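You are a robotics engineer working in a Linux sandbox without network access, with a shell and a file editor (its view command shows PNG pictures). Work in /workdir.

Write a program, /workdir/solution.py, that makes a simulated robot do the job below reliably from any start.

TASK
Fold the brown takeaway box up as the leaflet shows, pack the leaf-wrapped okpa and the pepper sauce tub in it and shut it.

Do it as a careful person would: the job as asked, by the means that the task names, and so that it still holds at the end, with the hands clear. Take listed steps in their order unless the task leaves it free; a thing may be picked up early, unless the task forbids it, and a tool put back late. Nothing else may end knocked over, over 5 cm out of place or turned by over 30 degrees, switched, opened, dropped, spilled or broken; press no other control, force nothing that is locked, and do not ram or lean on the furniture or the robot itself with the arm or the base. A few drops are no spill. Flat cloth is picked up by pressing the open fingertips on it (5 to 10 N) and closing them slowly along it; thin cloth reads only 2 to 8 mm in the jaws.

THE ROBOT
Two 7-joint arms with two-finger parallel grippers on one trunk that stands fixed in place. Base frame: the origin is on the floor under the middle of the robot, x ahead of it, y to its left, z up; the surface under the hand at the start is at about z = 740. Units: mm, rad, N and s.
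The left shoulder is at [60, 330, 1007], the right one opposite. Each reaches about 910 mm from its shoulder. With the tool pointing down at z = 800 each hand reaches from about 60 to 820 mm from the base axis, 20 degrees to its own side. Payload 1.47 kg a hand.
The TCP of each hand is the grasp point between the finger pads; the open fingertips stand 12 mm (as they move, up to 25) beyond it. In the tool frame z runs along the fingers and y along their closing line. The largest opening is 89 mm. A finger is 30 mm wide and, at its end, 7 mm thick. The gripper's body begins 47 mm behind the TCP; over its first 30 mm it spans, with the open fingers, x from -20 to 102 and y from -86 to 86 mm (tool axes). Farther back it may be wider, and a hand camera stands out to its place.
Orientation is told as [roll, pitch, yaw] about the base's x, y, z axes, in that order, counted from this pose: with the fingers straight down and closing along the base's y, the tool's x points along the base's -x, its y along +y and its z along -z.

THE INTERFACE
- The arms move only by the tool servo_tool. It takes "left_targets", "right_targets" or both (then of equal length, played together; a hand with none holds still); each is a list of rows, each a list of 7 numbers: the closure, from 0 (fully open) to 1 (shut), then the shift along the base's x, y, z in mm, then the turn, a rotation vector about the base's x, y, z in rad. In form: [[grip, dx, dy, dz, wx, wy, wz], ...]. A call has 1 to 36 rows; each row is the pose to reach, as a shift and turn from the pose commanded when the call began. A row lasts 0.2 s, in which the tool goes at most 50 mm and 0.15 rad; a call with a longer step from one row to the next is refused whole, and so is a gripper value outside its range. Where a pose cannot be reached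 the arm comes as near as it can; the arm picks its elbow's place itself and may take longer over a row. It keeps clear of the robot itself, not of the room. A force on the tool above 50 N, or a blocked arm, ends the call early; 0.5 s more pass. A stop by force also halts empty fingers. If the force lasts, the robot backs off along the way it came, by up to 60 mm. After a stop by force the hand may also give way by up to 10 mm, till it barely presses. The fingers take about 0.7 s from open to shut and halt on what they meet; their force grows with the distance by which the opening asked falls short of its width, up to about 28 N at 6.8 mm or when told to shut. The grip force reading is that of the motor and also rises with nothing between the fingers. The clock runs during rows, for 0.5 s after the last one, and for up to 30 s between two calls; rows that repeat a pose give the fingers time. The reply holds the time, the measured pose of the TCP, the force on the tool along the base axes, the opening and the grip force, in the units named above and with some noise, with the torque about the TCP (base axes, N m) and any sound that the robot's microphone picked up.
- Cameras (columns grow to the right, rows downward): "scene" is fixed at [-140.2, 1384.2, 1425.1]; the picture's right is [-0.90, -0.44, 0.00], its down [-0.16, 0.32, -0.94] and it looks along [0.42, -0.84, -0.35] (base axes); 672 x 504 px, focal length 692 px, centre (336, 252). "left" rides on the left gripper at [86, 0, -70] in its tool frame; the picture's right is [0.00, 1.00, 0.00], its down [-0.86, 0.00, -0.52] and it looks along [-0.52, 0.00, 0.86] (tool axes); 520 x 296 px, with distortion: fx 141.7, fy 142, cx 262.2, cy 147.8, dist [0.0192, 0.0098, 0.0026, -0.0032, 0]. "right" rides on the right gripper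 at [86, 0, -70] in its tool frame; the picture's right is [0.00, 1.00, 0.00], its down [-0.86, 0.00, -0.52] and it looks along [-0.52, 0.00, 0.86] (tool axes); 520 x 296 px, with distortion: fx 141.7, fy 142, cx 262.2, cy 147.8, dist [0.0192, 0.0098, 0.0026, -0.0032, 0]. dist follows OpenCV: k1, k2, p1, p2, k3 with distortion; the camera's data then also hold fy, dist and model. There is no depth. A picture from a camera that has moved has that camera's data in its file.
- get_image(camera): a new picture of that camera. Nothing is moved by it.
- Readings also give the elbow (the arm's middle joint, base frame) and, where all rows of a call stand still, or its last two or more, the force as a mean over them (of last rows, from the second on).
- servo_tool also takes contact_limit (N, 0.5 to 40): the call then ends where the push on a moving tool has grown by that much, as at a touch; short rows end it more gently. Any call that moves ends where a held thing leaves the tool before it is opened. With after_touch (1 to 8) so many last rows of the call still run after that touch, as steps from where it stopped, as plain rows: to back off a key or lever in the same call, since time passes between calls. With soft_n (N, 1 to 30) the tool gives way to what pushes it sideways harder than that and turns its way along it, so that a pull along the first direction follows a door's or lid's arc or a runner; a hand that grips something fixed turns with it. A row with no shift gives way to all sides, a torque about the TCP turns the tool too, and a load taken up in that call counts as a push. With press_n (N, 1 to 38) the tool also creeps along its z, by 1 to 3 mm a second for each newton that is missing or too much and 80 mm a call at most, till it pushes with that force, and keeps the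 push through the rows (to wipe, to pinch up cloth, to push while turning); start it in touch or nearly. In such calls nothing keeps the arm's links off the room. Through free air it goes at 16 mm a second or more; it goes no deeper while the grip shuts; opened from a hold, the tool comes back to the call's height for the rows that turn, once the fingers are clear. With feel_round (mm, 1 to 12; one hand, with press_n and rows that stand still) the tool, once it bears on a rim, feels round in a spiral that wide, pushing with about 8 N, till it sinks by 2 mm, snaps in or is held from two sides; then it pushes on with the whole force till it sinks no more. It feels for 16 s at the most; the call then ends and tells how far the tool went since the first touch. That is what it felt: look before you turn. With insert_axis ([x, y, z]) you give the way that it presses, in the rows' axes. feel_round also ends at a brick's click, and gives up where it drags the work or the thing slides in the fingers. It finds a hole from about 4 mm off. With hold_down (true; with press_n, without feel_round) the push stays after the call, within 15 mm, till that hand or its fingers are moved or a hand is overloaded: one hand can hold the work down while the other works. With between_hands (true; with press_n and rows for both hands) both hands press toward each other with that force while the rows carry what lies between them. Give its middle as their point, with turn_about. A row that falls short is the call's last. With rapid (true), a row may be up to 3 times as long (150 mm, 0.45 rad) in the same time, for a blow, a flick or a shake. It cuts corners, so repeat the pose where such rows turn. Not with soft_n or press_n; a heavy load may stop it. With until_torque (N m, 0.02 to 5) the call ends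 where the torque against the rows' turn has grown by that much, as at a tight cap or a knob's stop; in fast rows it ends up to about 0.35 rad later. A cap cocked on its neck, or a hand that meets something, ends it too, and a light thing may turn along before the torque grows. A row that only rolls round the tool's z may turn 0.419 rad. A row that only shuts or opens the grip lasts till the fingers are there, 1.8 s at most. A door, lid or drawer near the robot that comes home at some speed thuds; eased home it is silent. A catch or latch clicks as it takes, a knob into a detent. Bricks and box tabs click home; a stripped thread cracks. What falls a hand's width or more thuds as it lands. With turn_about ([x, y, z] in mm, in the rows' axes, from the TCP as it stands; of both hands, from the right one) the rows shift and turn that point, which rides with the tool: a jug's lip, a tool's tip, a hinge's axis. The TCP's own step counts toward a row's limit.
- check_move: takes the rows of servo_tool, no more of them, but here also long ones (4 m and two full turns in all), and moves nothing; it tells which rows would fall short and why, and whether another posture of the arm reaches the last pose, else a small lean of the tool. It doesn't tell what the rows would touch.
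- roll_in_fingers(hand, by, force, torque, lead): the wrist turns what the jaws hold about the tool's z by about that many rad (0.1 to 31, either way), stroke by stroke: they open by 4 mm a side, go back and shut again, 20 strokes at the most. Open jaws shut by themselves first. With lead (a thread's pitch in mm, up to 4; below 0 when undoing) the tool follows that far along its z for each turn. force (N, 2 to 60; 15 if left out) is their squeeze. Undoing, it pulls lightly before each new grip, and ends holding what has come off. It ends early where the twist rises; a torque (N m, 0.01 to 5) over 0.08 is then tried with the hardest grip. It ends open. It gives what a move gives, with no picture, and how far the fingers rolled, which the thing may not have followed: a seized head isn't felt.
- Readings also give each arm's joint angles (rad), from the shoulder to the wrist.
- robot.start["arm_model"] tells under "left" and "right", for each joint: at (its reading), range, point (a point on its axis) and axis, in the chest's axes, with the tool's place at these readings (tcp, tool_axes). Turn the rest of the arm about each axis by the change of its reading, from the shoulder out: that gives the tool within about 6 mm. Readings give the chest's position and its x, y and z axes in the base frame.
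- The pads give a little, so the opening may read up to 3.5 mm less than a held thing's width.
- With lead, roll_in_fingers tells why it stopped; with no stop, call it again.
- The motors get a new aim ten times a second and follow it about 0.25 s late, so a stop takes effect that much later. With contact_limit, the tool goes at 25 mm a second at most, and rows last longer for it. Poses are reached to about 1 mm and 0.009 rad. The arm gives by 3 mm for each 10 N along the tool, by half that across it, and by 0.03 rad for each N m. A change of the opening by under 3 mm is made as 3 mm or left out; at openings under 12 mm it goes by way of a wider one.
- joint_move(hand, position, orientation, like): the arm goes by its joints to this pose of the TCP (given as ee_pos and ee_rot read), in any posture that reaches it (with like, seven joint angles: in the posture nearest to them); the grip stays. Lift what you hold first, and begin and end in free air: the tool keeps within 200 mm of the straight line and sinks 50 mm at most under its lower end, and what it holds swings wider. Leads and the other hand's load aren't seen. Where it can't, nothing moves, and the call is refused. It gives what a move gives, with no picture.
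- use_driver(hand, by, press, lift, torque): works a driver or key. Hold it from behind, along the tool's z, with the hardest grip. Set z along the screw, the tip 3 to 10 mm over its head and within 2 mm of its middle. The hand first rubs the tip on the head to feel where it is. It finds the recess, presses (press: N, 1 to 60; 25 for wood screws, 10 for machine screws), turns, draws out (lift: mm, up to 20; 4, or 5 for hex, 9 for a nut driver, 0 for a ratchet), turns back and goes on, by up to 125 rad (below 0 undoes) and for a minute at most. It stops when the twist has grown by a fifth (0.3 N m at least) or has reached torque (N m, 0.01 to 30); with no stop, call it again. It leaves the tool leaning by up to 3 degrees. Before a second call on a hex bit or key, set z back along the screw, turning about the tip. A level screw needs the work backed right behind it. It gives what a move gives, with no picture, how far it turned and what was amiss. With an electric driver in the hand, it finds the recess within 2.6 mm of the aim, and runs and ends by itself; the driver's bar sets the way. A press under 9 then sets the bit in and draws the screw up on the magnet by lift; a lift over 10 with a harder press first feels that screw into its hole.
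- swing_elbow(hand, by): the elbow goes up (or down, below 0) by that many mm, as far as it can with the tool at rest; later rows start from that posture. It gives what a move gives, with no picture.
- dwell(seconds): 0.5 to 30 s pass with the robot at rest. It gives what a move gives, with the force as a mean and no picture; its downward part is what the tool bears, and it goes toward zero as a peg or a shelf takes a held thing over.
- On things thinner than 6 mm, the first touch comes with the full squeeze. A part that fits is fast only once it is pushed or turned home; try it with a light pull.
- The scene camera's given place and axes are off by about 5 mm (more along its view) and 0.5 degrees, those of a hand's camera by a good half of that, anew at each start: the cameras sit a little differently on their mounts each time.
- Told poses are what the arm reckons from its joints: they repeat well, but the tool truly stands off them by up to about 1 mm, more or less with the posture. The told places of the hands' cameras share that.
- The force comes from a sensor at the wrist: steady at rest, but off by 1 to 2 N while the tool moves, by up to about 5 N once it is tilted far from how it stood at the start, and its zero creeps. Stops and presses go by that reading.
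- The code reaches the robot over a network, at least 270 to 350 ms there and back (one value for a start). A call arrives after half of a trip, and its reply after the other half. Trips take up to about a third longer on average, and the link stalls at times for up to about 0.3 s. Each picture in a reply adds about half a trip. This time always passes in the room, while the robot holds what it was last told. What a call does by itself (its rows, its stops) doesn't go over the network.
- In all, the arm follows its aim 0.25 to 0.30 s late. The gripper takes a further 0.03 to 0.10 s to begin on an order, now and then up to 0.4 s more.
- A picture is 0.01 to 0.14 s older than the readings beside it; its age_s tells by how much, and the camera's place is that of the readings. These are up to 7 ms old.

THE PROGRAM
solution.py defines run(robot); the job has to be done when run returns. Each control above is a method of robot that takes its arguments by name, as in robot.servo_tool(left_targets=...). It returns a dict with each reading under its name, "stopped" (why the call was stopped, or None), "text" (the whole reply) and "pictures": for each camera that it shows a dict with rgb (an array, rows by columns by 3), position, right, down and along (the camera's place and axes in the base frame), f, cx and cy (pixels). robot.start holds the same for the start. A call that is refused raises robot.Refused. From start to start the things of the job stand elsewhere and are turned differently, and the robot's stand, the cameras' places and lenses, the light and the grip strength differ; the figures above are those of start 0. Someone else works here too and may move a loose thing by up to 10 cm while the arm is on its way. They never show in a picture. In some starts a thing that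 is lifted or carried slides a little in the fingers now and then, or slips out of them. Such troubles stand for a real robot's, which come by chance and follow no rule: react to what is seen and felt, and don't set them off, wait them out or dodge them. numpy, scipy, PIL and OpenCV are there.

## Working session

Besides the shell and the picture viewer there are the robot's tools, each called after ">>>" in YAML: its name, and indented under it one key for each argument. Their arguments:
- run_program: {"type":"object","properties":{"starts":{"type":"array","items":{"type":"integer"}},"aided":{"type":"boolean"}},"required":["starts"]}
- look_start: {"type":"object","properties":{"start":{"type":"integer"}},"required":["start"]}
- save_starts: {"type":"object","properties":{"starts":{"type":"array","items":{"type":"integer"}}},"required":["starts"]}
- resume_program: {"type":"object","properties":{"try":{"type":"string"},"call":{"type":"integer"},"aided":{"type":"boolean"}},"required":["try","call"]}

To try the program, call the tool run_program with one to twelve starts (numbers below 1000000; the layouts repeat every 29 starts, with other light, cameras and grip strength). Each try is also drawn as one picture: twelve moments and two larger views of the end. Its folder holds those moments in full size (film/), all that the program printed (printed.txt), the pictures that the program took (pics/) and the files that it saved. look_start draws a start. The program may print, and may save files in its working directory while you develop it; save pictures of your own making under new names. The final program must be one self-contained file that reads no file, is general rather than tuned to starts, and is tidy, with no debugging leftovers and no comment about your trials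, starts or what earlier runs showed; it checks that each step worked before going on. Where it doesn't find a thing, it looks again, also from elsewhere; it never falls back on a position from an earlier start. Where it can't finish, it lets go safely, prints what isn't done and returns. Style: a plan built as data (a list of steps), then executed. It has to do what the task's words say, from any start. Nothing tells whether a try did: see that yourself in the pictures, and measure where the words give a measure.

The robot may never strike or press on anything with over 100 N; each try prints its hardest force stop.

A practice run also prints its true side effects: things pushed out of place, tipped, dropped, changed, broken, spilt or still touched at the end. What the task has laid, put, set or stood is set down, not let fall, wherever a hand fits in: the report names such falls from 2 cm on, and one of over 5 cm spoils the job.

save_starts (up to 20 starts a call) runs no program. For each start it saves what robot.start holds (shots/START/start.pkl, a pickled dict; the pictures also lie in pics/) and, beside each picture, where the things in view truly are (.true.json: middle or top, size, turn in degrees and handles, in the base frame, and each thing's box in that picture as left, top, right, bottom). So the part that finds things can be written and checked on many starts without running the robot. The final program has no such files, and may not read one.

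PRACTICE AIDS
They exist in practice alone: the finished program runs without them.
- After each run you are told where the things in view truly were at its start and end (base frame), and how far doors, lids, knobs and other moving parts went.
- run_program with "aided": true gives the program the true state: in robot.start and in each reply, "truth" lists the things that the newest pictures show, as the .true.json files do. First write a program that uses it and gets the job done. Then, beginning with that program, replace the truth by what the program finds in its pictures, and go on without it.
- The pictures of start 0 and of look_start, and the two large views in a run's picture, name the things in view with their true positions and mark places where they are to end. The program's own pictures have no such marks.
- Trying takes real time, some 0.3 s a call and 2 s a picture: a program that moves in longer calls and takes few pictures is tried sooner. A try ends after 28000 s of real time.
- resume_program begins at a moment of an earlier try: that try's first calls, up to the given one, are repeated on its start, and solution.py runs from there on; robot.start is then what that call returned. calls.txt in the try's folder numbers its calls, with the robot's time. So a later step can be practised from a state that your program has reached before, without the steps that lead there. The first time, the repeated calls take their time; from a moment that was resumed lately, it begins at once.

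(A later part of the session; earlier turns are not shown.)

```bash
cd /workdir && cat x2.py && cat dev.py
```

```text
def experiment(job):
    rig = job.rig; way = RollFront(); hand = 'right'
    PX.n = 188
    job.box = Box(Frame(490, 205, 10), job.box.angles | {'inner wall': 33})
    rig.aims = {'left': opened(rig.pose('left'), 0), 'right': opened(rig.pose('right'), 44)}
    job.fit([job.view(hand)], least=0.5)
    frame = job.box.frame
    rig.go({hand: [way.finger_back(frame, 120, w) for w in (70, 9)]}, wait=2)
    for a, r, lean, gap in ((5, 100, 28, 0), (9, 86, 35, 0), (17, 80, 35, 0), (28, 77, 35, 0), (40, 75, 35, 0), (52, 74, 32, 25), (65, 74, 28, 50), (80, 74, 24, 66), (95, 74, 20, 66), (111, 73, 20, 66), (124, 73, 20, 64)):
        rig.go({hand: way.finger_back(frame, *r * cs(a), lean, gap)}, step=4, wait=1)
    for turn in ((0, 20), (15, 14), (30, 8), (45, 5), (60, 3), (75, 1)):
        rig.go({hand: way.rolling(frame, *turn)}, step=4, wait=2)
    rig.go({hand: way.palm(frame, 22, 13, 0)}, step=4, wait=4)
    way.lock(job)


# ================================================================ practice harness (not part of the final program)
import base64, pickle, traceback, time
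STATE = None
def log(*a):
    with open('log.txt', 'a') as f: print(*a, file=f)
def short(name): return ''.join(w[0] for w in name.split()).upper()
class Proxy:
    def __init__(s, robot):
        s.r = robot; s.start = robot.start; s.Refused = robot.Refused; s.n = STATE['call'] if STATE else 0; s.T = {}; s.t = 0; s.job = None; s.prev = ''
        s.keep(robot.start)
    def keep(s, r):
        for t in r.get('truth') or []: s.T[t['name'].replace('brown takeaway box ', '')] = t
        s.t = r.get('time', s.t)
    def frame(s):
        b = s.T.get('brown takeaway box')
        return Frame(*b['centre'][:2] - END * (1 - cs(b['tilt'])[0]) * cs(b['yaw'] + 90), b['yaw'] + 90) if b else (s.job.box.frame if s.job.box else WORLD)
    def angles(s): return {short(n): round(t['now']) for n, t in sorted(s.T.items()) if abs(t.get('now', 0)) > 1.6}
    def __getattr__(s, name):
        def call(**kw):
            try: r = getattr(s.r, name)(**kw)
            except s.Refused as e:
                log('   REFUSED', name, str(e)[:200]); raise
            s.n += 1; s.keep(r)
            if name == 'get_image': return r
            F = s.frame(); rig = s.job.rig; old = rig.reading; rig.reading = r
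            hands = [h for h in HANDS if h + '_targets' in kw or kw.get('hand') == h or name == 'dwell']
            o = '%d %s' % (s.n, 'J' if name == 'joint_move' else 'D' if name == 'dwell' else 'P' if 'press_n' in kw else 's')
            for h in hands:
                o += ' %s:%.0f,%.0f,%.1f g%.0f' % (h[0], *F.local(rig.pose(h)[:3]), rig.pose(h)[6])
                f = rig.force(h) @ F.axes
                if 40 < rig.pose(h)[6] < 60 and r[h + '_finger_force'] > 2.5: o += ' G%.1f' % r[h + '_finger_force']
                if np.abs(f).max() > 1.5: o += ' F%.0f,%.0f,%.0f' % tuple(f)
            c = gap_between(rig.balls('left'), rig.balls('right')); c2 = min(gap_to(s.job.room, rig.balls(h)) for h in HANDS)
            if c < 12: o += ' ARMS%.0f' % c
            if r['right_elbow'][1] < -375: o += ' ELBOW%.0f' % r['right_elbow'][1]
            if c2 < 5: o += ' ROOM%.0f' % c2
            rig.reading = old
            A = s.angles(); P = getattr(s, 'A', None) if 'A' in s.__dict__ else {}
            ch = [k for k in sorted(set(A) | set(P)) if abs(A.get(k, 0) - P.get(k, 0)) >= 2]
            s.A = {**P, **{k: A.get(k, 0) for k in ch}}
            o += ''.join(' %s=%d' % (k, A.get(k, 0)) for k in ch)
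            b = s.T.get('brown takeaway box')
            if b:
                now = np.array([*F.place, b['tilt']])
                if 'B' not in s.__dict__ or np.abs(now - s.B).max() >= 2: s.B = now; o += ' box=%d,%d,%d,t%d' % tuple(now)
            ex = [l[:150] for l in r['text'].split('\n') if l and not l.startswith(('time', 'left_', 'right_', 'chest', 'left joints', 'right joints', 'taken', 'stops so', 'hardest', 'head pan'))]
            if 'truth' in r and name != 'joint_move':
                for n, k in (('leaf-wrapped okpa', 'OK'), ('pepper sauce tub', 'TUB')):
                    t = s.T.get(n)
                    if t and np.abs(np.subtract(t['centre'], s.__dict__.get(k, 0))).max() >= 2: s.__dict__[k] = t['centre']; o += ' %s=%d,%d,%d,y%d,t%d' % (k, *F.local(t['centre']), wrap(t['yaw'] - F.heading), t['tilt'])
            if ex or name == 'joint_move': o += ' j%s' % np.round(r[hands[0] + '_joint angles'], 1)
            log(o, *(ex if ex else ()))
            return r
        return call
_fit_box = fit_box
def fit_box(views, box, slack=None, calibrate=False):
    b, shares, doubt = _fit_box(views, box, slack, calibrate); F = PX.frame(); A = PX.angles()
    d = np.r_[F.local(b.frame.origin)[:2], wrap(b.frame.heading - F.heading)]
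    off = ''.join(' %s %.0f/%d' % (short(n), a, A.get(short(n).replace('F', 'LF') if n == 'flap' else short(n).replace('W', 'LW') if 'wing' in n else short(n), PX.T['brown takeaway box']['tilt'] if n == 'base' and PX.T else 0)) for n, a in b.angles.items() if slack and slack.get(n, 0) > 2)
    log('   fit', ''.join(v.hand[0] for v in views), 'err %.1f,%.1f,%.1f' % tuple(d), 'share', np.round(shares, 2), 'doubt %.1f' % doubt, off, *(['mount', views[0].mount.round(1)] if calibrate else []))
    return b, shares, doubt
def _logged(food, key):
    def find(*a):
        F = _finds[key](*a); t = PX.T.get(key)
        log('   food', food.name, F and F.place.round(1), t and (t['centre'], t['yaw'], t['tilt'])); return F
    return find
_finds = {'leaf-wrapped okpa': find_okpa, 'pepper sauce tub': find_tub}
_wrapped = {'okpa': _logged(OKPA, 'leaf-wrapped okpa'), 'sauce tub': _logged(TUB, 'pepper sauce tub')}
Food.find = property(lambda s: _wrapped[s.name])
_best_of = best_of
def best_of(choices, clearance):
    t = time.time(); c = _best_of(choices, clearance); dt = time.time() - t
    def tell(x):
        if isinstance(x, Frame): return str(x.place.round())
        if isinstance(x, np.ndarray): return str(x.round())
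        if isinstance(x, list): return 'via %s' % x[len(x) // 2].place.round()
        return type(x).__name__ + str({k: v for k, v in vars(x).items() if k in ('hand', 'side', 'name', 'yaw')}) if hasattr(x, '__dict__') else str(x)
    if not isinstance(c, np.ndarray): log('   chose', *map(tell, c if isinstance(c, tuple) else [c]), 'room %.0f' % clearance(c, -99), '%.1fs' % dt)
    return c
_init = Failed.__init__
def _failed(self, *a): _init(self, *a); log('   FAILED', *a)
Failed.__init__ = _failed
def save(job, tag):
    st = dict(call=PX.n, time=PX.t, place=job.box.frame.place, angles=job.box.angles, mounts=job.mounts, room=np.array(job.room.data, np.float32), board=job.board.place,
              aims=job.rig.aims, holding=job.rig.holding, packed=job.packed, start={k: PX.start[k] for k in ('arm_model', 'chest position')}, T=PX.T)
    import os
    while os.path.exists('state_%s.pkl' % tag): tag = str(tag) + 'r'
    pickle.dump(st, open('state_%s.pkl' % tag, 'wb'))
_do = do
def do(job, step):
    k = PLAN.index(step); log('== step', k, step.title, 'call', PX.n, 't=%.0f' % PX.t, PX.angles()); save(job, k); _do(job, step)
_Job = Job
class Job(_Job):
    def __init__(s, robot):
        super().__init__(robot); robot.job = s
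        if STATE:
            s.box = Box(Frame(*STATE['place']), STATE['angles']); s.mounts = STATE['mounts']; s.room = cKDTree(STATE['room']); s.leaflet = cKDTree(STATE['room'][361:361 + 2580]); s.board = Frame(*STATE['board'])
            s.rig.aims = STATE['aims']; s.rig.holding = STATE['holding']; s.packed = dict(STATE['packed']) if isinstance(STATE['packed'], dict) else dict.fromkeys(STATE['packed'], 30)
            s.surveyed = True
_run = run
def run(robot):
    global PX
    PX = Proxy(robot)
    if STATE: PX.start = {**robot.start, **STATE['start']}; PX.T = {**STATE['T'], **PX.T}
    try:
        if 'experiment' in globals(): experiment(Job(PX))
        else: _run(PX)
    except Exception:
        log(*[l.strip()[-60:] for l in traceback.format_exc().split('\n') if 'File' in l or 'Error' in l][-5:])
    log('== end call', PX.n, 't=%.0f' % PX.t, PX.angles())
    if PX.job.box and PX.job.board: save(PX.job, 'end')
    print('t=%.0f' % PX.t, PX.angles())
```

```bash
cd /workdir && cat src/p1_geo.py src/p2_arm.py
```

```text
"""Fold the takeaway box as its leaflet shows, pack the okpa and the sauce tub, and shut it.

Lengths are in mm, forces in N and angles in degrees. The box's own axes are u (towards
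the lid), v (to its left) and w (up from the table). The job is the list PLAN at the end.
"""
from collections import namedtuple
from copy import copy
from itertools import islice, pairwise, product

import cv2
import numpy as np
from scipy.optimize import least_squares
from scipy.spatial import cKDTree
from scipy.spatial.transform import Rotation

X, Y, Z = np.eye(3)
TABLE, OPEN = 740.0, 89.0
HANDS = ('left', 'right')
SIGN = {'left': 1, 'right': -1}
OTHER = {'left': 'right', 'right': 'left'}


class Failed(Exception):
    """A step did not work."""


# ---------------------------------------------------------------- geometry
# A pose is [x, y, z of the point between the fingertips, yaw, lean in x, lean in y, opening];
# the lean is the way that the top of the hand tilts.

FINGERS_DOWN = np.diag([-1.0, 1.0, -1.0])
LINKAGE = np.linspace(0.9, 0, 91)
LINKAGE_GAP = 2 * (9 + 35.465 * np.cos(LINKAGE) - 42.039 * np.sin(LINKAGE))
LINKAGE_TIP = 35.465 * np.sin(LINKAGE) + 42.039 * np.cos(LINKAGE) - 29.9


def cs(deg):
    return np.array([np.cos(np.radians(deg)), np.sin(np.radians(deg))])


def rot(axis, deg):
    return Rotation.from_rotvec(np.radians(deg) * np.asarray(axis, float)).as_matrix()


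def wrap(deg):
    return (deg + 180) % 360 - 180


def tip_length(gap):
    """How far the fingertips stand beyond the TCP at this opening."""
    return np.interp(gap, LINKAGE_GAP, LINKAGE_TIP)


def tool_axes(pose):
    return rot([-pose[5], pose[4], 0], 1) @ rot(Z, pose[3]) @ FINGERS_DOWN


def tcp_of(pose):
    return pose[:3] - tool_axes(pose)[:, 2] * tip_length(pose[6])


def pose_of(tcp, axes, gap):
    up = -axes[:, 2]
    lean = np.degrees(np.arccos(min(up[2], 1))) * up[:2] / max(np.hypot(*up[:2]), 1e-9)
    flat = rot([lean[1], -lean[0], 0], 1) @ axes @ FINGERS_DOWN
    return np.array([*(tcp - up * tip_length(gap)), np.degrees(np.arctan2(flat[1, 0], flat[0, 0])), *lean, gap])


def shifted(pose, by):
    return pose + np.r_[by, 0, 0, 0, 0]


def drawn_back(pose, by):
    return shifted(pose, -by * tool_axes(pose)[:, 2])


def opened(pose, gap):
    return np.r_[pose[:6], gap]


def resting_on(pose, w):
    """The pose at the height where the lowest corner of the fingertips lies w over the table."""
    axes = tool_axes(pose)
    return shifted(pose, (TABLE + w + abs(axes[2, 0]) * 15 + abs(axes[2, 1]) * (pose[6] / 2 + 2) - pose[2]) * Z)


class Frame:
    """A place on the table: its origin and the heading of its u axis."""

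    def __init__(self, x, y, heading):
        self.place = np.array([x, y, heading], float)
        self.origin = np.array([x, y, TABLE])
        self.heading = heading
        self.axes = rot(Z, heading)

    def point(self, local):
        return self.origin + np.asarray(local, float) @ self.axes.T

    def local(self, point):
        return (np.asarray(point, float) - self.origin) @ self.axes

    def pose(self, u, v, w, yaw=0, lean=(0, 0), gap=0):
        return np.array([*self.point([u, v, w]), self.heading + yaw, *(self.axes[:2, :2] @ lean), gap])

    def change_to(self, other):
        return np.r_[other.place[:2] - self.place[:2], wrap(other.heading - self.heading)]

    def distance_to(self, other):
        """About how far the box's ends go on the way from here to there."""
        return np.linalg.norm(self.change_to(other) * [1, 1, 2.5])


WORLD = Frame(0, 0, 0)


# ---------------------------------------------------------------- the box
CARD = 3.0
WALL, LID, FLAP, WING = 50.0, 143.2, 42.3, 43.0
END, SIDE = 76.6, 91.5


def mirrored(half):
    return half + [(u, -v) for u, v in half[::-1]]


def blank_panels():
    """name: (parent, a point of its crease, way outward from the crease, outline), as it lies flat."""
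    panels = {
        'base': (None, (END, 0), (-1, 0), mirrored([(-END, SIDE), (END, SIDE)])),
        'front wall': ('base', (-END, 0), (-1, 0), mirrored([(-END, 92), (-126.6, 92)])),
        'wall top': ('front wall', (-126.6, 0), (-1, 0), mirrored([(-126.6, 90), (-133.4, 89.5)])),
        'inner wall': ('wall top', (-133.4, 0), (-1, 0), mirrored(
            [(-133.4, 89.5), (-182, 85.5), (-182, 69), (-185, 65), (-185, 35), (-182, 31)])),
        'back wall': ('base', (END, 0), (1, 0), mirrored([(END, 92), (126.5, 92)])),
        'lid': ('back wall', (126.5, 0), (1, 0), mirrored([(126.5, 87), (269.7, 87)])),
        'flap': ('lid', (269.7, 0), (1, 0), mirrored([(269.7, 80), (312, 70)])),
    }
    for hand, s in SIGN.items():
        for name, parent, crease, outward, outline in (
            ('side', 'base', (0, SIDE), (0, 1), [(-73.2, SIDE), (-73.2, 141.7), (73.2, 141.7), (73.2, SIDE)]),
            ('front ear', f'{hand} side', (-73.2, 0), (-1, 0),
             [(-73.2, 94.5), (-73.2, 140.5), (-113, 140.5), (-132.5, 131), (-132.5, 94.5)]),
            ('back ear', f'{hand} side', (73.2, 0), (1, 0),
             [(73.2, 94.5), (73.2, 140.5), (111, 140.5), (130.5, 131), (130.5, 94.5)]),
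            ('wing', 'lid', (0, 87), (0, 1),
             [(133, 87), (135, 95), (141, 104), (150, 112), (163, 121), (180, 130), (248, 130), (262, 87)]),
        ):
            flip = np.array([1, s])
            panels[f'{hand} {name}'] = (parent, crease * flip, outward * flip, outline * flip)
    return panels


PANELS = blank_panels()


def outline_samples():
    """Points along all panels' edges: the panel's number, the point and the edge's direction."""
    rows = []
    for number, (*_, outline) in enumerate(PANELS.values()):
        corners = np.c_[outline, np.zeros(len(outline))]
        for a, b in zip(corners, np.roll(corners, -1, axis=0)):
            length = np.linalg.norm(b - a)
            count = int(np.ceil(length / 6))
            rows += [(number, a + (b - a) * (k + 0.5) / count, (b - a) / length) for k in range(count)]
    return [np.array(column) for column in zip(*rows)]


EDGE_PANEL, EDGE_POINT, EDGE_WAY = outline_samples()


class Box:
    """Where the box lies and how far each panel is folded; the base's angle is its tilt off the table."""

    def __init__(self, frame, angles=None):
        self.frame = frame
        self.angles = dict.fromkeys(PANELS, 0.0) | (angles or {})

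    def with_angles(self, angles):
        return Box(self.frame, self.angles | angles)

    def placed(self, points=EDGE_POINT, panels=EDGE_PANEL):
        """Where points of the flat blank are now."""
        moves = {None: (self.frame.axes, self.frame.origin)}
        for name, (parent, crease, outward, _) in PANELS.items():
            turn = rot([outward[1], -outward[0], 0], self.angles[name])
            pivot = np.r_[crease, CARD / 2]
            axes, origin = moves[parent]
            moves[name] = (axes @ turn, origin + axes @ (pivot - turn @ pivot))
        axes, origins = (np.array(column)[panels] for column in zip(*map(moves.get, PANELS)))
        return np.einsum('nij,nj->ni', axes, points) + origins


# ---------------------------------------------------------------- the arms
SWIVELS = {'left': (30,), 'right': (20, 10, 0, -12, -25, -35)}      # how far the elbows may be swung outward
HAND_LENGTH, REACH, ELBOW_LIMIT = 247.0, (195.0, 690.0), -350.0
PARKED = {'left': WORLD.pose(480, 470, 280, 180), 'right': WORLD.pose(450, -170, 290, -90)}


def hand_balls(tcp, axes, gap):
    """Balls [x, y, z, radius] that cover a hand."""
    tip, half = tip_length(gap), gap / 2
    balls = [(0, 0, -205, 48), (0, 0, -165, 42), (0, 0, -70, 28), (94, 0, -78, 21), (68, 0, -98, 11), (48, 0, -112, 11)]
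    for s in (-1, 1):
        balls += [(0, s * 12, -125, 37), (0, s * 24, -97, 33), (0, s * 38, -70, 25), (0, s * (half + 61) / 2, -68, 20),
                  (0, s * (half + 26), tip - 61, 17), (0, s * (half + 9), tip - 38, 16)]
        balls += [(x, s * (half + 5), tip - z, 8) for x in (-8, 8) for z in (8, 20)]
    balls = np.array(balls, float)
    return np.c_[tcp + balls[:, :3] @ axes.T, balls[:, 3]]


def gap_between(first, second):
    distances = np.linalg.norm(first[:, None, :3] - second[:, :3], axis=2)
    return (distances - first[:, 3:] - second[:, 3]).min()


def gap_to(tree, balls):
    return (tree.query(balls[:, :3])[0] - balls[:, 3]).min()


class Arm:
    """Kinematics and rough shape of one arm."""

    def __init__(self, start, hand):
        model, chest = start['arm_model'][hand], np.array(start['chest position'])
        self.sign, self.swivels = SIGN[hand], SWIVELS[hand]
        self.at, (self.low, self.high) = np.array(model['at']), np.array(model['range']).T
        self.points, self.axes = np.array(model['point']) + chest, np.array(model['axis'], float)
        self.axes /= np.linalg.norm(self.axes, axis=1, keepdims=True)
        self.tcp, self.tool = np.array(model['tcp']) + chest, np.array(model['tool_axes']).T
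        self.shoulder = self.points[0]

    def chain(self, joints):
        """The TCP, the tool's axes, and each joint's point and axis."""
        turn, shift, points, axes = np.eye(3), np.zeros(3), [], []
        steps = Rotation.from_rotvec(self.axes * (joints - self.at)[:, None]).as_matrix()
        for point, axis, step in zip(self.points, self.axes, steps):
            points.append(turn @ point + shift)
            axes.append(turn @ axis)
            turn, shift = turn @ step, shift + turn @ (point - step @ point)
        return turn @ self.tcp + shift, turn @ self.tool, np.array(points), np.array(axes)

    def wrist_from_shoulder(self, pose):
        return tcp_of(pose) - HAND_LENGTH * tool_axes(pose)[:, 2] - self.shoulder

    def solve(self, pose, near=None):
        """Joint angles for the pose with the elbow up and off the wall on the right, or None.

        The shoulder has two ways to point the upper arm. Unless the other is like near, the one is taken
        that stays within its range as the arm stretches.
        """
        for swivel in self.swivels if self.spare_reach(pose) > -15 else ():
            joints = self.solve_swung(pose, swivel)
            if joints is None:
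                break
            if self.chain(joints)[2][3, 1] < ELBOW_LIMIT:
                continue
            ways = [(way + np.pi) % (2 * np.pi) - np.pi
                    for way in (joints, joints * [1, -1, 1, 1, 1, 1, 1] + [np.pi, 0, np.pi, 0, 0, 0, 0])]
            ways.sort(key=lambda way: (np.abs(way[[0, 2]]).max() > 2.5, -way[1] * (1 if near is None else near[1])))
            return ways[0] if self.spare_turn(ways[0]) > 0.08 else None
        return None

    def solve_swung(self, pose, swivel):
        goal, goal_axes, wrist = tcp_of(pose), tool_axes(pose), self.wrist_from_shoulder(pose)
        bearing = np.degrees(np.arctan2(wrist[1], wrist[0]))
        across = rot(wrist / np.linalg.norm(wrist), -self.sign * swivel) @ np.r_[cs(bearing + 90), 0] / 200
        base, roll = -self.sign * np.radians(bearing), self.sign * np.radians(wrap(pose[3] - bearing - 180))
        for twist, tilt in ((0, 0.5), (-0.8, 0.5), (0.8, -0.5), (1.5, -0.5)):
            joints = np.array([base + twist, tilt, -twist, 2, 0, 1.3, roll])
            for _ in range(30):
                tcp, tool, points, axes = self.chain(joints)
                error = np.r_[(goal - tcp) / 200, Rotation.from_matrix(goal_axes @ tool.T).as_rotvec(),
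                              (self.shoulder - points[3]) @ across]
                if np.abs(error).max() < 2e-3:
                    if np.cos(joints[4]) > -0.3 and 0 < joints[3] < np.pi and points[3, 2] > self.shoulder[2]:
                        return joints
                    break
                jacobian = np.vstack([np.cross(axes, tcp - points).T / 200, axes.T,
                                      np.cross(axes, points[3] - points) @ across * (np.arange(7) < 3)])
                change = jacobian.T @ np.linalg.solve(jacobian @ jacobian.T + 1e-3 * np.eye(7), error)
                joints += change * min(1, 0.4 / np.abs(change).max())
        return None

    def spare_turn(self, joints):
        return min((joints - self.low).min(), (self.high - joints).min())

    def spare_reach(self, pose):
        distance = np.linalg.norm(self.wrist_from_shoulder(pose))
        return min(distance - REACH[0], REACH[1] - distance)

    def balls(self, joints, gap):
        tcp, tool, points, _ = self.chain(joints)
        links = ((points[4], tcp - HAND_LENGTH * tool[:, 2], 55, 2), (points[3], points[4], 58, 8),
                 (self.shoulder, points[3], 68, 6), (self.shoulder - 267 * Z, self.shoulder, 68, 5))
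        return np.vstack([hand_balls(tcp, tool, gap),
                          *(np.c_[np.linspace(a, b, n), np.full(n, radius)] for a, b, radius, n in links)])


class Rig:
    """Both arms, moved by poses."""

    def __init__(self, robot):
        self.robot, self.reading, self.heard = robot, robot.start, ''
        self.arms = {hand: Arm(robot.start, hand) for hand in HANDS}
        self.aims = {hand: self.pose(hand) for hand in HANDS}
        self.holding = set()

    def pose(self, hand):
        axes = Rotation.from_euler('xyz', self.reading[f'{hand}_ee_rot']).as_matrix() @ FINGERS_DOWN
        return pose_of(np.array(self.reading[f'{hand}_ee_pos']), axes, self.reading[f'{hand}_finger_gap'])

    def force(self, hand):
        return np.array(self.reading[f'{hand}_ft_force'])

    def joints(self, hand):
        return np.array(self.reading[f'{hand}_joint angles'])

    def balls(self, hand):
        return self.arms[hand].balls(self.joints(hand), self.reading[f'{hand}_finger_gap'])

    def call(self, control, **arguments):
        try:
            self.reading = getattr(self.robot, control)(**arguments)
        except self.robot.Refused as refusal:
            raise Failed(f'{control} was refused: {refusal}') from None
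        self.heard += ''.join(line for line in self.reading['text'].splitlines() if line.startswith('heard'))
        return self.reading['stopped'] or ''

    def dwell(self, seconds):
        self.call('dwell', seconds=seconds)

    def settle(self, hand):
        """Take the hand's measured pose as the one commanded."""
        pose, gap = self.pose(hand), self.aims[hand][6]
        self.aims[hand] = opened(drawn_back(pose, tip_length(pose[6]) - tip_length(gap)), gap)

    def rows(self, paths, step, turn):
        """The paths of one or both hands, cut into the same number of short rows."""
        rows = {hand: [self.aims[hand]] for hand in paths}
        for k in range(max(map(len, paths.values()))):
            changes = {hand: path[min(k, len(path) - 1)] - rows[hand][-1] for hand, path in paths.items()}
            for change in changes.values():
                change[3] = wrap(change[3])
            count = max(max(1, np.linalg.norm(c[:3]) / step, np.linalg.norm(c[3:6]) / turn) for c in changes.values())
            for hand, change in changes.items():
                rows[hand] += list(np.linspace(rows[hand][-1], rows[hand][-1] + change, int(np.ceil(count)) + 1)[1:])
        return {hand: path[1:] for hand, path in rows.items()}

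    def go(self, paths, step=40, turn=7, wait=0, **options):
        """Move hands through poses. Gives True where a contact_limit ended the move."""
        rows = self.rows({hand: np.atleast_2d(path) for hand, path in paths.items()}, step, turn)
        rows = {hand: path + path[-1:] * wait for hand, path in rows.items()}
        while any(rows.values()):
            targets = {}
            for hand, path in rows.items():
                tcp, axes = tcp_of(self.aims[hand]), tool_axes(self.aims[hand])
                targets[f'{hand}_targets'] = [
                    np.r_[np.clip(1 - pose[6] / OPEN, 0, 1), tcp_of(pose) - tcp,
                          Rotation.from_matrix(tool_axes(pose) @ axes.T).as_rotvec()].tolist() for pose in path[:36]]
            stop = self.call('servo_tool', **targets, **options)
            played = int(stop.split('row ')[1].split()[0]) if 'held thing' in stop else 36
            for hand, path in rows.items():
                self.aims[hand], rows[hand] = path[:played][-1], path[played:]
                if stop or 'press_n' in options:
                    self.settle(hand)
            if 'held thing' in stop:
                if any(rows.values()):
                    rows = self.rows(rows, step + 1, turn + 0.5)
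            elif stop and 'contact_limit' in options:
                return True
            elif stop or 'out of reach' in self.reading['text']:
                raise Failed(stop or 'a pose is out of reach')
        return False

    def grip(self, hand, *gaps):
        self.go({hand: [opened(self.aims[hand], gap) for gap in gaps]}, wait=4)

    def hold_down(self, hand, pose, force):
        """Press the shut fingertips on the card at this pose and leave them pressing."""
        pressing = dict(press_n=force, hold_down=True, insert_axis=[0, 0, -1])
        unloaded = self.force(hand)
        self.holding.add(hand)
        self.go({hand: [shifted(pose, 15 * Z), shifted(pose, 2 * Z)]}, wait=2)
        self.go({hand: self.aims[hand]}, wait=10, **pressing)
        drag = (self.force(hand) - unloaded) * [1, 1, 0]
        self.go({hand: shifted(self.aims[hand], drag / 3)}, step=2, wait=4, **pressing)
        if (self.force(hand) - unloaded)[2] < force / 2 or self.pose(hand)[2] > pose[2] + 4:
            raise Failed(f'the {hand} hand does not hold the card down')

    def withdraw(self, hand, height=130):
        """Draw the hand back along its fingers, and then up to this height over the table."""
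        clear = drawn_back(self.aims[hand], 45)
        self.go({hand: [clear, shifted(clear, max(0, TABLE + height - clear[2]) * Z)]}, wait=2)
        self.holding.discard(hand)
        self.settle(hand)

    def swing(self, hand, goal, splits=2):
        """Move the arm by its joints; a swing that is refused is made in halves."""
        tcp, axes = self.arms[hand].chain(goal)[:2]
        orientation = Rotation.from_matrix(axes @ FINGERS_DOWN).as_euler('xyz')
        try:
            stop = self.call('joint_move', hand=hand, position=tcp.tolist(), orientation=orientation.tolist(),
                             like=goal.tolist())
        except Failed:
            if not splits:
                raise
            self.swing(hand, (self.joints(hand) + goal) / 2, splits - 1)
            self.swing(hand, goal, splits - 1)
            return
        self.settle(hand)
        if stop:
            raise Failed(stop)
```

```bash
cd /workdir && cat P; ls runs | tail -20; ./P 066_start16 188 230 170; echo; ./P 065_start16 188 230 170
```

```text
#!/bin/bash
# P run_start from to
awk -v a=$2 -v b=$3 '/^[0-9]+ /{n=$1} n>=a && n<=b' /workdir/runs/$1/log.txt | sed -E "s/ j\[[^]]*\]//; s/ \{.*//; s/stopped in row [0-9]+ \([a-z]+ hand\): //; s/the force on the tool changed by as much.*/TOUCH/; s/the held thing left the.*/LEFT/; s/the arm was blocked.*/BLOCKED/" | cut -c1-${4:-120}
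056_start19
056_start4
056_start7
057_start0
058_start0
059_start0
060_start0
061_start1
062_start1
063_start1
064_start0
064_start1
064_start11
064_start14
064_start16
064_start23
064_start25
064_start6
065_start16
066_start16
190 s r:-203,-1,5.7 g0 IW=35 LBE=88 LFE=90 LS=86 RBE=89 RFE=87 RS=84 box=493,205,10,t0 OK=-63,-412,25,y-88,t1 TUB=-150,-411,24,y-91,t0
191 s r:-182,0,5.3 g0
192 s r:-167,1,9.3 g0 FW=2 IW=38 WT=2
193 s r:-159,0,19.6 g0 FW=6 IW=46 WT=4
194 s r:-150,-0,31.9 g0 FW=14 IW=49 WT=6
195 s r:-139,0,44.4 g0 F-2,-2,-0 FW=23 IW=54
196 s r:-139,0,47.9 g24 F-2,-1,0 FW=33 IW=56 WT=8
197 s r:-135,-0,52.6 g50 F-2,-2,1 FW=43 IW=59
198 s r:-127,0,57.3 g67 F-2,1,2 FW=53
199 s r:-107,0,60.9 g67 F-2,0,1 FW=64 IW=61
200 s r:-88,0,56.0 g68 F-1,-1,3 FW=71 IW=66 WT=10
201 s r:-72,-0,49.6 g67 F-1,-1,4 FW=77 IW=69
202 s r:-58,0,47.8 g50 G3.0 F-3,-1,5 FW=90 RFE=91
203 s r:-58,1,44.6 g48 G5.7 F-4,-3,10 IW=72
204 s r:-60,2,39.2 g45 G5.9 F-4,-2,9 ARMS11 IW=76 LFE=93
205 s r:-63,2,34.8 g41 G8.3 F-5,-3,12 ARMS11 IW=84
206 s r:-68,3,28.4 g35 F-8,-2,11 IW=73 WT=6
207 s r:-69,4,27.5 g34 F-4,-1,12 IW=75 WT=8
208 s r:-69,3,27.3 g34 F-1,-4,8 LFE=91
209 s r:-71,11,45.5 g34 F-0,8,16 IW=81
210 P r:-71,15,39.7 g30 F-4,7,37 IW=87 WT=10
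211 P r:-71,15,39.5 g30 F-3,5,36
212 P r:-71,14,39.4 g30 F-3,8,35
213 P r:-71,14,39.4 g30 F-4,5,36
214 P r:-71,15,39.4 g30 F-4,4,36 box=492,203,10,t0
215 P r:-71,15,39.4 g30 F-6,3,35
216 P r:-71,14,39.4 g30 F-5,5,37
217 s r:-71,13,39.9 g30 F-2,19,31
218 s r:-67,-3,74.8 g30 FW=82 IW=54 RFE=88 WT=2 LEFT
219 s r:-66,7,110.2 g30 FW=52 IW=51 WT=0
   FAILED the tabs do not click home
File "solution.py", line 1708, in run File "solution.py", line 1728, in experiment File "solution.py", line 1272, in lock
== end call 219 t=552

190 s r:-203,-0,5.3 g0 IW=35 LBE=88 LFE=90 LS=86 RBE=89 RFE=87 RS=84 box=493,204,10,t0 OK=-63,-411,25,y-88,t1 TUB=-150,-410,24,y-91,t0
191 s r:-182,1,5.3 g0
192 s r:-158,0,6.2 g0 FW=3 IW=43 WT=3
193 s r:-150,1,9.8 g0 F-3,-1,-0 FW=6 IW=47
194 s r:-144,1,12.6 g0 F-6,-1,1 FW=9 IW=59 WT=8
195 s r:-140,1,21.6 g0 F-3,0,-1 FW=17 IW=57
196 s r:-135,1,31.6 g0 F-3,1,-1 FW=28 IW=52
197 s r:-138,0,36.6 g25 F-2,-0,0 FW=38 IW=50
198 s r:-137,1,41.6 g50 F-2,-1,2 FW=50 WT=6
199 s r:-130,0,46.5 g66 F-2,-1,2 FW=63 IW=48
200 s r:-114,0,51.1 g66 F-2,-0,3 FW=73 IW=50
201 s r:-99,0,50.8 g67 F-1,-0,3 FW=82
202 s r:-83,0,48.9 g62 F-1,0,3 FW=88 IW=52 RFE=89
203 s r:-59,1,45.3 g50 F-4,-1,3 FW=91 IW=61 LFE=92 RFE=91 WT=10
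204 s r:-59,1,42.8 g48 G3.5 F-5,-2,7 IW=68
205 s r:-60,1,39.1 g45 G5.7 F-5,-2,10 ARMS11 IW=76 LFE=94
206 s r:-63,2,34.8 g41 G8.8 F-5,-3,12 ARMS12 IW=83
207 s r:-68,3,28.6 g35 F-7,-2,12 IW=73 WT=6
208 s r:-69,3,27.6 g34 F-4,-0,13 WT=8
209 s r:-69,3,27.4 g34 F-1,-4,10 IW=76
210 s r:-72,11,45.5 g34 F0,8,16 IW=81 LFE=90
211 P r:-72,16,39.8 g30 F-3,8,35 IW=86 WT=12
212 P r:-71,15,39.8 g30 F-3,8,35
213 P r:-71,15,39.8 g30 F-4,8,37
214 P r:-71,15,39.7 g30 F-4,6,36
215 P r:-71,15,39.6 g30 F-4,6,36
216 P r:-71,15,39.6 g30 F-5,4,35 LFE=92
217 P r:-71,14,39.6 g30 F-4,6,37
218 s r:-71,13,39.7 g30 F-3,19,32
219 s r:-66,-3,85.8 g30 FW=74 IW=57 LFE=90 RFE=87 WT=2
   FAILED the tabs do not click home
File "solution.py", line 1708, in run File "solution.py", line 1730, in experiment File "solution.py", line 1272, in lock
== end call 219 t=547
```

```bash
cd /workdir && grep -n "== step 3" runs/064_start1/log.txt runs/064_start25/log.txt runs/064_start16/log.txt runs/064_start0/log.txt runs/064_start23/log.txt runs/064_start11/log.txt | cut -c1-80; ./P 064_start1 176 215 150; ls runs/066_start16 runs/066_start16/film
```

```text
runs/064_start1/log.txt:182:== step 3 raise the front wall and lock it call 170 
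runs/064_start25/log.txt:176:== step 3 raise the front wall and lock it call 173
runs/064_start16/log.txt:160:== step 3 raise the front wall and lock it call 159
runs/064_start16/log.txt:220:== step 3 raise the front wall and lock it call 216
runs/064_start16/log.txt:259:== step 3 raise the front wall and lock it call 253
runs/064_start16/log.txt:298:== step 3 raise the front wall and lock it call 290
runs/064_start16/log.txt:337:== step 3 raise the front wall and lock it call 327
runs/064_start16/log.txt:376:== step 3 raise the front wall and lock it call 364
runs/064_start0/log.txt:157:== step 3 raise the front wall and lock it call 156 
runs/064_start0/log.txt:220:== step 3 raise the front wall and lock it call 215 
runs/064_start0/log.txt:259:== step 3 raise the front wall and lock it call 252 
runs/064_start0/log.txt:301:== step 3 raise the front wall and lock it call 290 
runs/064_start0/log.txt:346:== step 3 raise the front wall and lock it call 330 
runs/064_start0/log.txt:387:== step 3 raise the front wall and lock it call 369 
runs/064_start23/log.txt:142:== step 3 raise the front wall and lock it call 142
runs/064_start23/log.txt:201:== step 3 raise the front wall and lock it call 198
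runs/064_start23/log.txt:240:== step 3 raise the front wall and lock it call 235
runs/064_start23/log.txt:279:== step 3 raise the front wall and lock it call 272
runs/064_start23/log.txt:318:== step 3 raise the front wall and lock it call 309
runs/064_start23/log.txt:358:== step 3 raise the front wall and lock it call 346
runs/064_start11/log.txt:157:== step 3 raise the front wall and lock it call 156
runs/064_start11/log.txt:217:== step 3 raise the front wall and lock it call 213
runs/064_start11/log.txt:258:== step 3 raise the front wall and lock it call 252
176 s l:0,92,19.6 g3 box=485,205,10,t0
177 s l:0,92,19.1 g24 LS=84
178 s l:0,94,131.1 g24
   fit l err 0.0,-1.0,-0.3 share 0.93 doubt 0.4 
180 J r:-166,-0,101.4 g0
181 s r:-166,-0,101.9 g44
182 J l:35,-1,109.9 g24
183 s l:35,-1,110.6 g0
   fit rl err 0.5,-0.5,-0.2 share 0.7 doubt 0.4 
   fit rl err 0.5,-0.4,-0.2 share 0.7 doubt 0.4 
   fit rl err 0.5,-0.5,-0.2 share 0.7 doubt 0.4 
186 s l:35,-0,5.6 g0
187 P l:35,-1,2.8 g0 F-8,6,29
188 P l:35,-1,2.9 g0 F-3,3,30
   fit r err -0.7,-2.1,-0.8 share 0.69 doubt 0.8 
   fit r err -0.7,-2.2,-0.8 share 0.69 doubt 0.8 
   fit r err -0.7,-2.1,-0.8 share 0.69 doubt 0.8 
190 s r:-167,-0,7.1 g44
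191 s r:-167,-0,2.5 g44
192 s r:-166,-0,1.9 g44
193 s r:-167,-0,1.0 g44
194 s r:-166,-0,0.3 g44
195 s r:-167,-0,-0.0 g44 F1,0,2
196 P r:-158,1,6.4 g45 G5.0 F-10,0,0 FW=3 box=487,205,10,t0
197 P r:-153,-1,16.4 g48 G9.6 F-18,-3,5 FW=0 IW=12 WT=12 box=491,206,9,t0
198 P r:-149,-1,23.9 g47 G8.6 F-16,1,7 IW=24 WT=16
199 P r:-142,-1,29.3 g48 G9.4 F-14,4,12 IW=37
200 s r:-122,-9,37.7 g33 F-3,0,2 FW=5 IW=68 WT=14
201 s r:-161,-10,96.3 g44 FW=0 IW=33 WT=3
   fit r err -1.0,-2.3,-0.1 share 0.82 doubt 0.8 
203 s r:-208,-2,5.5 g0
204 s r:-86,-2,74.5 g42 F-1,0,3 FW=61 IW=68 WT=14
205 s r:-69,-2,57.4 g47 F-1,0,2 FW=76 IW=80
206 s r:-57,-2,46.9 g48 F-1,1,4 FW=88 IW=83 WT=12
207 s r:-58,-2,40.0 g44 F-0,-0,3 FW=90 IW=94 LFE=90 RFE=90
208 s r:-59,-2,34.2 g41 F-0,0,3 IW=106
209 s r:-61,-2,29.0 g35 F0,0,4 IW=117
210 s r:-62,-2,27.6 g31 F-0,-2,9 IW=121 WT=16
211 s r:-66,-2,24.7 g24 F1,-1,8 IW=125 LS=86 WT=25
212 s r:-69,-2,23.4 g18 F-0,-6,6 RS=87 WT=38
213 s r:-71,1,32.3 g14 F-1,-5,0 IW=122 WT=47
214 P r:-73,4,23.8 g11 F-10,-13,36 IW=107 LS=88 WT=69
215 P r:-74,4,22.5 g10 F-11,-13,33 IW=100 RS=89 WT=80 heard: click, click
runs/066_start16:
calls.txt
film
film.png
log.txt
pics
printed.txt
solution.py
state_end.pkl

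runs/066_start16/film:
00_447s.png
01_447s.png
02_473s.png
03_473s.png
04_473s.png
05_498s.png
06_498s.png
07_529s.png
08_529s.png
09_529s.png
10_552s.png
11_552s.png
```

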